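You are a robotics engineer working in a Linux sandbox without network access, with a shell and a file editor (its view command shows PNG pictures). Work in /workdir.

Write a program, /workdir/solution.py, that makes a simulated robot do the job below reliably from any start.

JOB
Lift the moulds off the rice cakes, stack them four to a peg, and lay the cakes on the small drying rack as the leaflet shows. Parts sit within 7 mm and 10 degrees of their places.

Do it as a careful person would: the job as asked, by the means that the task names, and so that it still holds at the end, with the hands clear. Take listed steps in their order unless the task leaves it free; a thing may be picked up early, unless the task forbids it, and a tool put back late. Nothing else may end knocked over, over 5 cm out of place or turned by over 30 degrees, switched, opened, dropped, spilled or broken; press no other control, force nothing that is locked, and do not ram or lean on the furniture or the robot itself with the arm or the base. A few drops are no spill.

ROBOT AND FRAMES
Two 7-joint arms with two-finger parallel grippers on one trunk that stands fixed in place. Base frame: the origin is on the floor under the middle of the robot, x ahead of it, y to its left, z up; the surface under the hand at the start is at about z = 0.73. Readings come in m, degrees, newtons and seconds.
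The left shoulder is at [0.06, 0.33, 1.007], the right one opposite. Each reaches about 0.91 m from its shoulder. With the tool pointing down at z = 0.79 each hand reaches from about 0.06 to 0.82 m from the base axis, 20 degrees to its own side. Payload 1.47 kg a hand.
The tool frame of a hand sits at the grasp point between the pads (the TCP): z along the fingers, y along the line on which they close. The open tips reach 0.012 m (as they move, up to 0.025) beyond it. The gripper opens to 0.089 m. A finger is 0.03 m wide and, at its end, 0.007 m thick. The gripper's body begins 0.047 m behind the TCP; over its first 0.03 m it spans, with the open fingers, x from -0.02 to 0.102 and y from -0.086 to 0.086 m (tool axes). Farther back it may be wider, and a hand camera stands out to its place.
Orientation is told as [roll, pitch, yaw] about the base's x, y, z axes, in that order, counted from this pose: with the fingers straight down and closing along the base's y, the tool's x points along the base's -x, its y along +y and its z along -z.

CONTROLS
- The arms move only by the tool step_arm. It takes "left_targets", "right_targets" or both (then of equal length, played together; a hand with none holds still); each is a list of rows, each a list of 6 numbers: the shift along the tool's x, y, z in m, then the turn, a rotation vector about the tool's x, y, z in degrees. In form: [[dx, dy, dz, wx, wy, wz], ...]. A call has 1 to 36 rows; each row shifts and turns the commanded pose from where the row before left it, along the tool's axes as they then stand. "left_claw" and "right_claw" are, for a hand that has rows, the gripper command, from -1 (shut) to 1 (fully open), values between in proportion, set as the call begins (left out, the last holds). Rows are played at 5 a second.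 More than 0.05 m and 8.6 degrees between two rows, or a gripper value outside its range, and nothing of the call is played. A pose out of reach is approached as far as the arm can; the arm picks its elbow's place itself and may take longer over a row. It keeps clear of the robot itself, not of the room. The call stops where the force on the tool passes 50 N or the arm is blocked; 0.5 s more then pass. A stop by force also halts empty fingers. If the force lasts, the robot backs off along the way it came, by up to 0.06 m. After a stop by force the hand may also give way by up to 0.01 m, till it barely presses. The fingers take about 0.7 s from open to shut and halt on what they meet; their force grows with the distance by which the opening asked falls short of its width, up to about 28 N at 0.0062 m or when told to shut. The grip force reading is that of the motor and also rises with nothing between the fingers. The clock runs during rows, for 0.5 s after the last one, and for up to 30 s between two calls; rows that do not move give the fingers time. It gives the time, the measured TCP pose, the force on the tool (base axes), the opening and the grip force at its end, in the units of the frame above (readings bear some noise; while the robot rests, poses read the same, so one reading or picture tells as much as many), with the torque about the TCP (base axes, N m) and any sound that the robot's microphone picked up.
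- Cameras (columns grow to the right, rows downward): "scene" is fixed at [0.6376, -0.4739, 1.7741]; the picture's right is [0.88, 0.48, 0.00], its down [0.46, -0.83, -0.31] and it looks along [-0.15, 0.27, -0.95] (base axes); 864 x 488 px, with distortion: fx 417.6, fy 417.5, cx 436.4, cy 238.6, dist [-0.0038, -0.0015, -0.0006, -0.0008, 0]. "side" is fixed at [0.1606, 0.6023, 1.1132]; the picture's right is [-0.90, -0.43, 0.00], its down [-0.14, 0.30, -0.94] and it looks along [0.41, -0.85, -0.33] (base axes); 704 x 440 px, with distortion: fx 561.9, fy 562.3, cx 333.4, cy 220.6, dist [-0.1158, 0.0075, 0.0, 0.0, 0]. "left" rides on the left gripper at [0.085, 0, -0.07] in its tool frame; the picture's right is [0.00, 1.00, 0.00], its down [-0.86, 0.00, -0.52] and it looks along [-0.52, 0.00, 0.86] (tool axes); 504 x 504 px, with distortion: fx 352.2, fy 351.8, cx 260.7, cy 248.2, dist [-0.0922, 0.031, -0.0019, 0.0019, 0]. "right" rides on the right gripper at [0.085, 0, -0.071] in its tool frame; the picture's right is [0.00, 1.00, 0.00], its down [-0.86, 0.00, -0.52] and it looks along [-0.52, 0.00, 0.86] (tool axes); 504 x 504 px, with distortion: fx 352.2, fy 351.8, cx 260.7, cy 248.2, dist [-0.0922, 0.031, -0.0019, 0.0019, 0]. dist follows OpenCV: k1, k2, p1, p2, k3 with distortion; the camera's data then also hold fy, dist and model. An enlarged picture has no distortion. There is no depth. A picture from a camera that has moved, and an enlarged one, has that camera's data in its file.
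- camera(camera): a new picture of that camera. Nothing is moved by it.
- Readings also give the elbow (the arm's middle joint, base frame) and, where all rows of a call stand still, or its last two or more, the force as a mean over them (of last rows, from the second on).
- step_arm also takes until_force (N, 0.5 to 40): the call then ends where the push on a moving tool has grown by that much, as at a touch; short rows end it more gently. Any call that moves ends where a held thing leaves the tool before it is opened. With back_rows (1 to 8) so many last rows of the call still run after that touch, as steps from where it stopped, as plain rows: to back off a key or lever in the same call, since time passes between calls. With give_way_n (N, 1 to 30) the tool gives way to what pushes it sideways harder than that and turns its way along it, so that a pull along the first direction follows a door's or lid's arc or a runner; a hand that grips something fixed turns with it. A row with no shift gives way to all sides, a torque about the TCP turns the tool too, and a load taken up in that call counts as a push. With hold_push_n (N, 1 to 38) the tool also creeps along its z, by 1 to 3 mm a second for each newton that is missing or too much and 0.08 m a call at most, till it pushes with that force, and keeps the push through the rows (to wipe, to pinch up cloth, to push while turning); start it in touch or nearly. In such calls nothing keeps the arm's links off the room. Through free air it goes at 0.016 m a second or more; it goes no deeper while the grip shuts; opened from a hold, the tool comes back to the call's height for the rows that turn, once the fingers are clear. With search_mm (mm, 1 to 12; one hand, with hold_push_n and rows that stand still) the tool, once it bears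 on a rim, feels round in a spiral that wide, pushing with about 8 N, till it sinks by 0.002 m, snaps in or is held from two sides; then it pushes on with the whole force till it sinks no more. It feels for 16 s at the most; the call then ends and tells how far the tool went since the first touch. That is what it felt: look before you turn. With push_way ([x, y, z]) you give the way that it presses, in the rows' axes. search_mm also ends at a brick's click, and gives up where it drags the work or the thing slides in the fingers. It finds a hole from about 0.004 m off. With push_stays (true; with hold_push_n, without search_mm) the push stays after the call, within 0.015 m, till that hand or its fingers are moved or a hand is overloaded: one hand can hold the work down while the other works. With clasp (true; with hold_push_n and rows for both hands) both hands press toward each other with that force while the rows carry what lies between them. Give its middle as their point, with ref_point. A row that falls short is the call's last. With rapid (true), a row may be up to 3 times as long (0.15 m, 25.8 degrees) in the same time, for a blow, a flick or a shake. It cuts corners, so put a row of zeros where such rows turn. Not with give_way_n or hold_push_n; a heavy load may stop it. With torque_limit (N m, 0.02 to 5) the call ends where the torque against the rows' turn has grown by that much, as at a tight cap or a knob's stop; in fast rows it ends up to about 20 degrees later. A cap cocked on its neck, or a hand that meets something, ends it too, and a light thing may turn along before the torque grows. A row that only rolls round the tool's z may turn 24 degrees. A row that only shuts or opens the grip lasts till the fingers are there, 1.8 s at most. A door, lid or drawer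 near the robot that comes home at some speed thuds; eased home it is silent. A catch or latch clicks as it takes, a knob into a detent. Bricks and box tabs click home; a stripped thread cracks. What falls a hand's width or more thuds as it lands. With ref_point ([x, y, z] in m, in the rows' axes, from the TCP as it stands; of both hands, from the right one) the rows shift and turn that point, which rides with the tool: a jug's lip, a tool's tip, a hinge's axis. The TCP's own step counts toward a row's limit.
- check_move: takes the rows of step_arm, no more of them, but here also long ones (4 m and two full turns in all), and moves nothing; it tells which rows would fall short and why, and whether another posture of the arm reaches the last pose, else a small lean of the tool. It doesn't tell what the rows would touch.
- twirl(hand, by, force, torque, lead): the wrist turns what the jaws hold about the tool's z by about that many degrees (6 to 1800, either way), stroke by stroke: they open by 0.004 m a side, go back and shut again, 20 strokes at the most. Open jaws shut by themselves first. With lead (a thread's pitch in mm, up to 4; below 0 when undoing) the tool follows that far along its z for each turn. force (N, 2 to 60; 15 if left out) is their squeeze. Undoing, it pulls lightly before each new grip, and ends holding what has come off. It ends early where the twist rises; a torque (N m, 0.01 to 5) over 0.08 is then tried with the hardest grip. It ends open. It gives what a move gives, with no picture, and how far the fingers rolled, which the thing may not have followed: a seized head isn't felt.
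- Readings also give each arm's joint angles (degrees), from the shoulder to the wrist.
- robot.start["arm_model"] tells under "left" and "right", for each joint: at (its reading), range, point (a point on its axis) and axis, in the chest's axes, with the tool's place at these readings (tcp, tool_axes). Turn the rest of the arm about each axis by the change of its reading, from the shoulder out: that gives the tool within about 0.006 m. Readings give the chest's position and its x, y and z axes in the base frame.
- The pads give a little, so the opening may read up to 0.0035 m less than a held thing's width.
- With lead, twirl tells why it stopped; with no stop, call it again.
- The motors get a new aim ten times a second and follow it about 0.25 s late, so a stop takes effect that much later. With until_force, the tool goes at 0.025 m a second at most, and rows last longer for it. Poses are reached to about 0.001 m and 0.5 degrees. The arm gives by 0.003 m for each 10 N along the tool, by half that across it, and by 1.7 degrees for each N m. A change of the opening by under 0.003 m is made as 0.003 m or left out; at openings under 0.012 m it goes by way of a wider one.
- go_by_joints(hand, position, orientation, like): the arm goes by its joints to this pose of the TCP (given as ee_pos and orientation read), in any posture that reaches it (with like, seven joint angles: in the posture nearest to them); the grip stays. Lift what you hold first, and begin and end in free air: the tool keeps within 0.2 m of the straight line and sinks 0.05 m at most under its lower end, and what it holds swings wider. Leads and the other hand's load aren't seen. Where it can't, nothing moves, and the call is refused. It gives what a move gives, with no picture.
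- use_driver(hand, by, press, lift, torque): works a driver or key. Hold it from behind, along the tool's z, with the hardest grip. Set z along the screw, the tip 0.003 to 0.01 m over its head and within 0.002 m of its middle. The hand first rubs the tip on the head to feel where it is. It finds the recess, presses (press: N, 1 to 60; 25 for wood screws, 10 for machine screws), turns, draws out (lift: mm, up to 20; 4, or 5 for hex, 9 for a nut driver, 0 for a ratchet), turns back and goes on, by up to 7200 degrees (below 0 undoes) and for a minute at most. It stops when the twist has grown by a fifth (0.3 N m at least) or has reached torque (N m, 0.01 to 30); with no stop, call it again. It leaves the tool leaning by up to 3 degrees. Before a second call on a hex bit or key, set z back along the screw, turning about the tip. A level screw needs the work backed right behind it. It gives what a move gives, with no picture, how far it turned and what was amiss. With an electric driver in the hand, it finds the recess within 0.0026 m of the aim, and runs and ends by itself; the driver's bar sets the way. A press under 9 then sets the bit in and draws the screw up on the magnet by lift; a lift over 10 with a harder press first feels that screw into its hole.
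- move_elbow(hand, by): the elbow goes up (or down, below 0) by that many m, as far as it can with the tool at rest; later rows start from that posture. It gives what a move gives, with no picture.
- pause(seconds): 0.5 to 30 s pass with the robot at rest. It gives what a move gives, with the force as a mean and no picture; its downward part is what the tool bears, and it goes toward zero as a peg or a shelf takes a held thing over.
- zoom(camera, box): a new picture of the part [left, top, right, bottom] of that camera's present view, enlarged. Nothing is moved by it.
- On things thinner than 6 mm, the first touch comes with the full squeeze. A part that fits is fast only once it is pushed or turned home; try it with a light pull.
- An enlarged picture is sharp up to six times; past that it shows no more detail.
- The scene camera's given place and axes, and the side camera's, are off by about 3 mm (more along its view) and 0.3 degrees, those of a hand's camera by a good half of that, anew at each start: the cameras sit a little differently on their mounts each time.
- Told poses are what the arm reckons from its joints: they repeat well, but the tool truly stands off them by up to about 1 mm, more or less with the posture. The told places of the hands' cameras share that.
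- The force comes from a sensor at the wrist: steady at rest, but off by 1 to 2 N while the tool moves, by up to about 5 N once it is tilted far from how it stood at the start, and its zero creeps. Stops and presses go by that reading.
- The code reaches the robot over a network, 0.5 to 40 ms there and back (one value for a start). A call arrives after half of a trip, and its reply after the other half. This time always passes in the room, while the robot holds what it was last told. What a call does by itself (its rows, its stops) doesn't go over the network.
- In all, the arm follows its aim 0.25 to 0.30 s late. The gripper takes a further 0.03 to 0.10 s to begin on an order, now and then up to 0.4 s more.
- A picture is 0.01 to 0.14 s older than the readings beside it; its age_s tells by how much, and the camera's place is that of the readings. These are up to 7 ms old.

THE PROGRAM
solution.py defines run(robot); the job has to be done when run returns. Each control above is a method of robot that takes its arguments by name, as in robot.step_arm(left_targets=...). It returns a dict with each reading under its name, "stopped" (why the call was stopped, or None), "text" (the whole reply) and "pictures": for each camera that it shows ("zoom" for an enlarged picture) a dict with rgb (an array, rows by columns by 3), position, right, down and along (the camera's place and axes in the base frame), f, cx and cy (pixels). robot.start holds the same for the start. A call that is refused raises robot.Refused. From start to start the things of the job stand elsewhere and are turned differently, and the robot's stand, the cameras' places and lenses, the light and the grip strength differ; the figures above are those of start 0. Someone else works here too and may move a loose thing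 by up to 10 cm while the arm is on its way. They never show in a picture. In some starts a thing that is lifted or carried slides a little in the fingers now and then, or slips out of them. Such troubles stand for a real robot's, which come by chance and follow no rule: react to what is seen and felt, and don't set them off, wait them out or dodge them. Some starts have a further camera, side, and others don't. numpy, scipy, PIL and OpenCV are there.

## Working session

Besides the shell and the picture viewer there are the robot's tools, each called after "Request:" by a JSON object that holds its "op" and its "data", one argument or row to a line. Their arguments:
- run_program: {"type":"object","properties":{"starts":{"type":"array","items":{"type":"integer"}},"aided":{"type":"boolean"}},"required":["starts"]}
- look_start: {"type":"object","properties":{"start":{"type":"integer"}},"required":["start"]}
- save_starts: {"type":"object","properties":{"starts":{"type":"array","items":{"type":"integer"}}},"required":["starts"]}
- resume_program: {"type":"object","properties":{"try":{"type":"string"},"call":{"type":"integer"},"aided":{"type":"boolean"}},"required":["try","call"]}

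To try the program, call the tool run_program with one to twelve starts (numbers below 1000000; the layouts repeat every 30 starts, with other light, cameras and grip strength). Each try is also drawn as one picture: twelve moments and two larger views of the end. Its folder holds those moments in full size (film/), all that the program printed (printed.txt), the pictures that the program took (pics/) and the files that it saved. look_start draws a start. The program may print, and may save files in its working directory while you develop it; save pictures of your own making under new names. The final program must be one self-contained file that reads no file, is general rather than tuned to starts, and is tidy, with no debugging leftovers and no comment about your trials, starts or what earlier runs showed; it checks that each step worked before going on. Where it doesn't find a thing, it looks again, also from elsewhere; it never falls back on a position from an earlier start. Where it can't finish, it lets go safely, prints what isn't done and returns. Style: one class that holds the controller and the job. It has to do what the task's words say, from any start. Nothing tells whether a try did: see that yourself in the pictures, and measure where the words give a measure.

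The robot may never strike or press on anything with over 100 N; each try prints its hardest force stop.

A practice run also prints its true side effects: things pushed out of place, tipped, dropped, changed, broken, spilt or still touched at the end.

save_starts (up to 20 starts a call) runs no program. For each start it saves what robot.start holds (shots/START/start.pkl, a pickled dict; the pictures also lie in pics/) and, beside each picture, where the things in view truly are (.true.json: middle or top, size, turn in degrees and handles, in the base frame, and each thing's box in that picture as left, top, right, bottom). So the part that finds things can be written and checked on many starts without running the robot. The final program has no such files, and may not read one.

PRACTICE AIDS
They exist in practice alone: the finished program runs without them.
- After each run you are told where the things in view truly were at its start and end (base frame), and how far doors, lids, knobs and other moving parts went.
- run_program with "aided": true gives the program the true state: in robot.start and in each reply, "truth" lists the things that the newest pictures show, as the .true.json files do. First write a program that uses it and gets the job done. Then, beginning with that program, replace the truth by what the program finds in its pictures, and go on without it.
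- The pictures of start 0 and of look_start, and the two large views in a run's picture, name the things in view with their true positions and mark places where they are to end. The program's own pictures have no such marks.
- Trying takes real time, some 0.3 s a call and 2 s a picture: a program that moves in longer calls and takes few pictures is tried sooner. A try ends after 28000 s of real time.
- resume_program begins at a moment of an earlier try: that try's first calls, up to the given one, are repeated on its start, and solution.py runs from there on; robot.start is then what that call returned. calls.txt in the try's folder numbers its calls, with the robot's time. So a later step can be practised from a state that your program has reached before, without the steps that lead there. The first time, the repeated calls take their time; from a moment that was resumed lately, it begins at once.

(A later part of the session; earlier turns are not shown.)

Request:
{"op": "run_program", "data": {
  "starts": [0,7,2],
  "aided": true
}}

```text
start 0: the program ran to its end; ended at 427 s after 260 calls; force stops 0; side effects: none; picture: runs/008_start0/film.png
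truly, at the start (base frame, m): small drying rack middle [0.646, -0.18, 0.776], turned 90.0 degrees; white rice cake middle [0.477, 0.159, 0.742], turned -92.0 degrees; pink rice cake middle [0.474, 0.073, 0.742], turned -25.0 degrees; black rice cake middle [0.563, 0.156, 0.742], turned 42.0 degrees; deep ring mould middle [0.563, 0.156, 0.74], turned -92.0 degrees; white rice cake middle [0.56, 0.07, 0.742], turned 109.0 degrees; deep ring mould middle [0.56, 0.07, 0.74], turned -92.0 degrees; pink rice cake middle [0.649, 0.152, 0.742], turned 176.0 degrees; deep ring mould middle [0.649, 0.152, 0.74], turned -92.0 degrees; black rice cake middle [0.646, 0.067, 0.742], turned -117.0 degrees; deep ring mould middle [0.646, 0.067, 0.74], turned -92.0 degrees; pink rice cake middle [0.533, -0.43, 0.742], turned -55.0 degrees; white rice cake middle [0.522, -0.515, 0.742], turned 12.0 degrees; white rice cake middle [0.618, -0.441, 0.742], turned 79.0 degrees; deep ring mould middle [0.618, -0.441, 0.74], turned -97.0 degrees; black rice cake middle [0.608, -0.526, 0.742], turned 146.0 degrees
truly, at the end (base frame, m): small drying rack middle [0.646, -0.18, 0.776], turned 90.0 degrees; white rice cake middle [0.75, -0.075, 0.753], turned -90.0 degrees; pink rice cake middle [0.473, 0.072, 0.742], turned -24.0 degrees; black rice cake middle [0.612, -0.075, 0.753], turned 45.0 degrees; deep ring mould middle [0.536, -0.25, 0.771], turned -89.0 degrees; white rice cake middle [0.75, -0.215, 0.753], turned 110.0 degrees; deep ring mould middle [0.536, -0.25, 0.756], turned -92.0 degrees; pink rice cake middle [0.682, -0.074, 0.753], turned -178.0 degrees; deep ring mould middle [0.536, -0.11, 0.801], turned -95.0 degrees; black rice cake middle [0.609, -0.284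, 0.753], turned -65.0 degrees; deep ring mould middle [0.537, -0.11, 0.786], turned -94.0 degrees; pink rice cake middle [0.68, -0.215, 0.753], turned -55.0 degrees; white rice cake middle [0.752, -0.286, 0.753], turned 15.0 degrees; white rice cake middle [0.75, -0.144, 0.753], turned 60.0 degrees; deep ring mould middle [0.537, -0.109, 0.771], turned -98.0 degrees; black rice cake middle [0.61, -0.144, 0.753], turned 176.0 degrees
w0.0564 g0.1 J[-13.5, 52.6, 27.8, 79.6, -44.1, 47.0, 65.5] el[0.32, -0.3671, 1.148] rel142  
  mv r t=400.9 rt=1.7 n=5 [  0.7461  -0.2819   0.86   146.2722  15.    ] err [0.9 0.3 0.7] 0.3 F[0.2, 0.4, 0.0] w0.0564 g0.0 J[-14.4, 45.2, 30.5, 78.1, -38.7, 54.9, 61.0] el[0.2991, -0.364, 1.1818] rel142  
   RESULT white rice cake [-1.5 -2. ] [0.744, 0.762] 0
PLAN namespace(kind='white', place=array([0.477, 0.159]), base=0.003) right 4.69 [  0.4732   0.1564   0.7626 214.537   15.    ] [  0.7462  -0.0782   0.7736 215.2433  15.    ] [0.0098 0.0061] 0.11
  mv r t=404.8 rt=3.6 n=16 [  0.4732   0.1564   0.86   214.537   15.    ] err [ 0.3 -0.1  1.1] 0.2 F[0.4, 0.1, 0.2] w0.0644 g0.0 J[10.1, 41.1, 50.3, 97.0, -48.5, 48.2, 45.6] el[0.2671, -0.252, 1.206] rel165  
  mv r t=409.6 rt=4.6 n=21 [  0.4732   0.1564   0.7626 214.537   15.    ] err [-0.1 -0.7  0.4] 0.2 F[0.0, 0.4, -0.2] w0.0644 g0.0 J[14.9, 49.9, 42.2, 97.3, -57.9, 39.5, 52.3] el[0.292, -0.2322, 1.1661] rel165  
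  mv r t=410.6 rt=1.2 n=1 [  0.4732   0.1564   0.7626 214.537   15.    ] err [-0.2 -0.7  0.7] 0.2 F[-0.1, 0.2, 0.4] w0.0448 g3.0 J[14.9, 49.9, 42.2, 97.4, -57.9, 39.5, 52.3] el[0.292, -0.2322, 1.1661] rel165  
  mv r t=414.4 rt=5.3 n=16 [  0.7462  -0.0782   0.86   215.2433  15.    ] err [ 0.  -0.2  0.6] 0.3 F[0.2, 0.1, -0.7] w0.0448 g1.1 J[-8.2, 59.0, 48.7, 65.7, -43.4, 57.3, 3.2] el[0.332, -0.3289, 1.1279] rel195  
  mv r t=418.8 rt=6.0 n=19 [  0.7462  -0.0782   0.7741 215.2433  15.    ] err [-0.1  0.3  0.9] 0.3 F[0.1, 0.0, -0.2] w0.0448 g1.6 J[-6.7, 65.3, 43.9, 67.3, -46.0, 48.7, 4.1] el[0.3439, -0.3272, 1.0948] rel195  
  mv r t=419.8 rt=2.2 n=1 [  0.7462  -0.0782   0.7741 215.2433  15.    ] err [ 0.4 -0.2  1. ] 0.3 F[0.2, 0.0, -0.1] w0.0556 g0.1 J[-6.8, 65.3, 44.0, 67.2, -45.9, 48.8, 4.0] el[0.3439, -0.3272, 1.0948] rel195  
  mv r t=421.4 rt=1.7 n=5 [  0.7462  -0.0782   0.86   215.2433  15.    ] err [0.1 0.6 0.8] 0.3 F[0.3, 0.0, -0.2] w0.0556 g0.1 J[-8.0, 59.0, 48.5, 65.5, -43.1, 57.3, 2.5] el[0.332, -0.329, 1.1281] rel195  
   RESULT white rice cake [0.5 0. ] [0.744, 0.762] 0
  mv r t=423.8 rt=2.0 n=9 [  0.5965  -0.2139   1.03   214.3555  15.    ] err [ 0.2 -0.7  0.4] 0.2 F[0.2, 0.0, -0.1] w0.0883 g0.0 J[-66.4, 21.1, 86.1, 106.4, -19.3, 58.5, -9.6] el[0.1519, -0.4091, 1.2791] rel202  
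  mv r t=426.6 rt=2.8 n=11 [  0.4     -0.4835   1.     214.3555   0.    ] err [ 0.5 -0.9  0.5] 0.2 F[0.6, 0.0, -0.3] w0.0883 g0.1 J[-128.4, 46.7, 122.4, 128.5, -38.2, 82.8, -24.5] el[-0.0259, -0.5099, 1.228] rel239

start 7: the program ran to its end; ended at 430 s after 264 calls; force stops 0; side effects: none; picture: runs/008_start7/film.png
truly, at the start (base frame, m): small drying rack middle [0.558, -0.186, 0.776], turned -172.0 degrees; white rice cake middle [0.558, 0.232, 0.742], turned -93.0 degrees; pink rice cake middle [0.553, 0.146, 0.742], turned -26.0 degrees; black rice cake middle [0.644, 0.227, 0.742], turned 41.0 degrees; deep ring mould middle [0.644, 0.227, 0.74], turned -93.0 degrees; white rice cake middle [0.639, 0.141, 0.742], turned 108.0 degrees; deep ring mould middle [0.639, 0.141, 0.74], turned -93.0 degrees; pink rice cake middle [0.73, 0.222, 0.742], turned 175.0 degrees; deep ring mould middle [0.73, 0.222, 0.74], turned -93.0 degrees; black rice cake middle [0.725, 0.136, 0.742], turned -118.0 degrees; deep ring mould middle [0.725, 0.136, 0.74], turned -93.0 degrees; pink rice cake middle [0.476, -0.453, 0.742], turned -47.0 degrees; white rice cake middle [0.477, -0.539, 0.742], turned 20.0 degrees; white rice cake middle [0.562, -0.452, 0.742], turned 87.0 degrees; deep ring mould middle [0.562, -0.452, 0.74], turned -89.0 degrees; black rice cake middle [0.563, -0.538, 0.742], turned 154.0 degrees
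truly, at the end (base frame, m): small drying rack middle [0.558, -0.186, 0.776], turned -172.0 degrees; white rice cake middle [0.648, -0.067, 0.753], turned -71.0 degrees; pink rice cake middle [0.558, 0.168, 0.742], turned -27.0 degrees; black rice cake middle [0.491, -0.152, 0.753], turned 41.0 degrees; deep ring mould middle [0.504, -0.305, 0.786], turned -93.0 degrees; white rice cake middle [0.639, 0.142, 0.742], turned 107.0 degrees; deep ring mould middle [0.643, -0.285, 0.786], turned -91.0 degrees; pink rice cake middle [0.532, -0.126, 0.761], turned 178.0 degrees; deep ring mould middle [0.581, -0.138, 0.751], turned -87.0 degrees; black rice cake middle [0.58, -0.137, 0.753], turned -112.0 degrees; deep ring mould middle [0.503, -0.305, 0.771], turned -95.0 degrees; pink rice cake middle [0.475, -0.453, 0.742], turned -50.0 degrees; white rice cake middle [0.508, -0.085, 0.76], turned -14.0 degrees; white rice cake middle [0.579, -0.078, 0.753], turned 82.0 degrees; deep ring mould middle [0.504, -0.305, 0.756], turned -88.0 degrees; black rice cake middle [0.597, -0.215, 0.753], turned 133.0 degrees
, 46.5, 68.4, 126.1, -57.7, 36.7, -3.8] el[0.258, -0.448, 1.195] rel218  
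  mv r t=404.7 rt=2.7 n=4 [  0.5072  -0.0922   0.86   246.3     15.4   ] err [ 1.1 -1.2  0. ] 0.7 F[0.2, 0.0, -0.1] w0.0564 g0.0 J[-50.6, 42.5, 80.1, 125.5, -48.3, 43.8, -8.6] el[0.23, -0.455, 1.2171] rel218  
   RESULT white rice cake [-0.5333 -2.8366] [0.74, 0.779] 19
PLAN namespace(kind='white', place=array([0.558, 0.232]), base=0.003) right 5.27 [  0.5541   0.2294   0.7626 213.4615  15.    ] [  0.6443  -0.0722   0.7736 234.0136  15.    ] [0.0099 0.0061] 0.14
  mv r t=407.6 rt=3.3 n=11 [  0.5541   0.2294   0.86   213.4615  15.    ] err [ 2.7 -0.9 -1.6] 0.6 F[0.0, -0.4, 0.1] w0.0644 g0.1 J[27.3, 62.9, 47.0, 55.4, -50.9, 64.1, 35.6] el[0.2889, -0.1689, 1.1079] rel165  
  mv r t=412.4 rt=4.7 n=21 [  0.5541   0.2294   0.7626 213.4615  15.    ] err [ 0.5 -0.3  0. ] 0.0 F[-0.1, -0.4, 0.1] w0.0644 g0.0 J[27.0, 70.0, 44.3, 58.5, -55.8, 54.6, 38.9] el[0.2999, -0.1661, 1.0721] rel165  
  mv r t=414.0 rt=2.2 n=1 [  0.5541   0.2294   0.7626 213.4615  15.    ] err [ 0.5 -0.5 -1.1] 0.2 F[0.0, -0.2, 0.2] w0.0544 g0.6 J[27.0, 70.1, 44.2, 58.6, -55.8, 54.5, 39.0] el[0.3002, -0.1661, 1.071] rel165  
  mv r t=417.6 rt=4.6 n=15 [  0.6443  -0.0722   0.86   234.0136  15.    ] err [ 1.3 -0.3 -0.2] 0.3 F[0.1, -0.4, 0.2] w0.0452 g1.7 J[-26.3, 51.4, 62.9, 94.5, -47.7, 51.3, -5.5] el[0.2991, -0.3963, 1.1711] rel210  
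  mv r t=422.1 rt=5.4 n=19 [  0.6443  -0.0722   0.7741 234.0136  15.    ] err [1.1 0.4 0.5] 0.3 F[-0.1, -0.4, 0.2] w0.0452 g1.3 J[-22.5, 58.1, 55.4, 95.2, -54.3, 43.2, -2.6] el[0.321, -0.3912, 1.137] rel210  
  mv r t=423.1 rt=2.5 n=1 [  0.6443  -0.0722   0.7741 234.0136  15.    ] err [1.1 0.4 0.5] 0.3 F[-0.1, -0.5, 0.2] w0.056 g0.0 J[-22.6, 58.1, 55.4, 95.2, -54.3, 43.2, -2.6] el[0.321, -0.3912, 1.137] rel210  
  mv r t=424.7 rt=1.7 n=5 [  0.6443  -0.0722   0.86   234.0136  15.    ] err [1.2 0.  0.1] 0.3 F[-0.1, -0.2, 0.1] w0.056 g0.0 J[-26.4, 51.7, 63.2, 94.4, -48.1, 51.5, -5.3] el[0.3, -0.3969, 1.17] rel210  
   RESULT white rice cake [-1.1857 -1.3163] [0.744, 0.762] 0
  mv r t=427.1 rt=2.4 n=9 [  0.5095  -0.2214   1.03   216.1231  15.    ] err [ 1.2 -0.   0. ] 0.2 F[-0.1, -0.2, 0.3] w0.0888 g0.0 J[-91.9, 36.6, 117.0, 122.9, -33.6, 62.9, 2.2] el[0.1009, -0.4871, 1.2558] rel203  
  mv r t=429.8 rt=2.4 n=10 [  0.4     -0.495    1.     216.1231   0.    ] err [ 2.4 -0.6 -0.4] 0.2 F[0.1, 0.0, 0.3] w0.0888 g0.0 J[-120.9, 55.6, 119.7, 126.4, -45.8, 89.5, -21.6] el[-0.0181, -0.548, 1.1944] rel242

start 2: the program ran to its end; ended at 425 s after 258 calls; force stops 0; side effects: none; picture: runs/008_start2/film.png
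truly, at the start (base frame, m): small drying rack middle [0.546, -0.197, 0.776], turned -93.0 degrees; white rice cake middle [0.411, 0.153, 0.742], turned -80.0 degrees; pink rice cake middle [0.426, 0.068, 0.742], turned -13.0 degrees; black rice cake middle [0.496, 0.168, 0.742], turned 54.0 degrees; deep ring mould middle [0.496, 0.168, 0.74], turned -80.0 degrees; white rice cake middle [0.51, 0.083, 0.742], turned 121.0 degrees; deep ring mould middle [0.51, 0.083, 0.74], turned -80.0 degrees; pink rice cake middle [0.581, 0.182, 0.742], turned -172.0 degrees; deep ring mould middle [0.581, 0.182, 0.74], turned -80.0 degrees; black rice cake middle [0.595, 0.097, 0.742], turned -105.0 degrees; deep ring mould middle [0.595, 0.097, 0.74], turned -80.0 degrees; pink rice cake middle [0.444, -0.504, 0.742], turned -48.0 degrees; white rice cake middle [0.444, -0.59, 0.742], turned 19.0 degrees; white rice cake middle [0.53, -0.503, 0.742], turned 86.0 degrees; deep ring mould middle [0.53, -0.503, 0.74], turned -90.0 degrees; black rice cake middle [0.53, -0.589, 0.742], turned 153.0 degrees
truly, at the end (base frame, m): small drying rack middle [0.546, -0.197, 0.776], turned -93.0 degrees; white rice cake middle [0.447, -0.088, 0.753], turned -80.0 degrees; pink rice cake middle [0.434, 0.06, 0.742], turned -16.0 degrees; black rice cake middle [0.578, -0.234, 0.753], turned 82.0 degrees; deep ring mould middle [0.66, -0.133, 0.771], turned -74.0 degrees; white rice cake middle [0.44, -0.227, 0.753], turned 123.0 degrees; deep ring mould middle [0.66, -0.133, 0.756], turned -74.0 degrees; pink rice cake middle [0.518, -0.091, 0.753], turned -174.0 degrees; deep ring mould middle [0.659, -0.132, 0.786], turned -84.0 degrees; black rice cake middle [0.574, -0.303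, 0.753], turned -104.0 degrees; deep ring mould middle [0.659, -0.133, 0.801], turned -78.0 degrees; pink rice cake middle [0.513, -0.161, 0.753], turned -48.0 degrees; white rice cake middle [0.436, -0.297, 0.753], turned 21.0 degrees; white rice cake middle [0.443, -0.157, 0.753], turned 42.0 degrees; deep ring mould middle [0.652, -0.273, 0.771], turned -110.0 degrees; black rice cake middle [0.584, -0.165, 0.753], turned 155.0 degrees
9, -18.4, 43.8, -105.8] el[0.2469, -0.3691, 1.2349] rel293  
  mv r t=399.9 rt=2.7 n=5 [  0.4514  -0.0899   0.86   324.5524  15.    ] err [-0.5 -0.1  0. ] 0.2 F[1.1, 0.0, -0.4] w0.0563 g0.1 J[-33.2, 22.6, 63.0, 121.6, -8.2, 54.7, -110.5] el[0.1978, -0.3651, 1.2679] rel293  
   RESULT white rice cake [ 0.8306 -0.5689] [0.744, 0.762] 0
PLAN namespace(kind='white', place=array([ 0.444, -0.59 ]), base=0.003) right 6.0 [  0.4475  -0.5869   0.7626 220.8885 -15.    ] [  0.4401  -0.2928   0.7736 222.6557 -15.    ] [0.0114 0.0061] 0.11
  mv r t=403.8 rt=3.2 n=16 [  0.4475  -0.5869   0.86   220.8885 -15.    ] err [ 0.9 -0.9  0.4] 0.4 F[-0.4, -0.7, -1.2] w0.0643 g0.0 J[-78.4, 18.8, 53.9, 119.9, -33.3, 60.2, -46.2] el[0.1259, -0.4429, 1.274] rel254  
  mv r t=408.6 rt=4.6 n=21 [  0.4475  -0.5869   0.7626 220.8885 -15.    ] err [1.7 0.3 1.1] 0.3 F[0.1, -0.7, -0.8] w0.0643 g0.0 J[-70.9, 31.6, 44.7, 121.2, -47.3, 52.2, -35.2] el[0.155, -0.493, 1.237] rel254  
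  mv r t=410.3 rt=2.1 n=1 [  0.4475  -0.5869   0.7626 220.8885 -15.    ] err [1.9 0.3 0.9] 0.2 F[-0.3, -0.6, 0.7] w0.0451 g1.5 J[-70.9, 31.6, 44.6, 121.2, -47.4, 52.2, -35.1] el[0.1561, -0.4931, 1.237] rel254  
  mv r t=413.6 rt=4.8 n=14 [  0.4401  -0.2928   0.86   222.6557 -15.    ] err [0.9 0.3 0.4] 0.1 F[-0.3, -0.8, -1.2] w0.0451 g1.6 J[-63.2, 6.5, 73.9, 131.8, -16.1, 60.5, -21.7] el[0.1271, -0.3499, 1.2959] rel217  
  mv r t=418.0 rt=5.2 n=19 [  0.4401  -0.2928   0.7741 222.6557 -15.    ] err [0.8 0.1 0.9] 0.2 F[-0.2, -0.6, -1.2] w0.0451 g1.1 J[-47.5, 23.9, 57.0, 133.5, -35.9, 52.9, -6.3] el[0.19, -0.4071, 1.2632] rel217  
  mv r t=419.0 rt=1.8 n=1 [  0.4401  -0.2928   0.7741 222.6557 -15.    ] err [ 0.8 -0.   0.9] 0.2 F[-0.2, -0.5, -1.0] w0.056 g0.0 J[-47.5, 23.8, 57.0, 133.5, -35.9, 52.9, -6.3] el[0.19, -0.4071, 1.2632] rel217  
  mv r t=420.6 rt=1.5 n=5 [  0.4401  -0.2928   0.86   222.6557 -15.    ] err [ 0.7 -0.8  0.8] 0.1 F[-0.6, -0.7, -1.2] w0.056 g0.0 J[-63.7, 6.4, 74.2, 131.8, -16.0, 60.5, -21.9] el[0.1258, -0.3499, 1.297] rel217  
   RESULT white rice cake [ 1.1199 -0.6157] [0.744, 0.762] 0
  mv r t=422.6 rt=1.6 n=7 [  0.497   -0.2317   1.03   215.294   15.    ] err [0.5 0.4 1.2] 0.1 F[-0.5, 0.6, 0.2] w0.0888 g0.1 J[-48.6, -26.6, 49.7, 125.6, 32.4, 62.9, -47.9] el[0.0228, -0.2278, 1.284] rel203  
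  mv r t=425.3 rt=2.9 n=11 [  0.4    -0.546   1.    215.294   0.   ] err [ 0.5 -1.2  0.9] 0.3 F[-0.3, -0.1, -0.4] w0.0888 g0.0 J[-62.8, -15.7, 27.4, 125.7, 7.8, 68.4, -74.8] el[0.0659, -0.288, 1.3021] rel248
```

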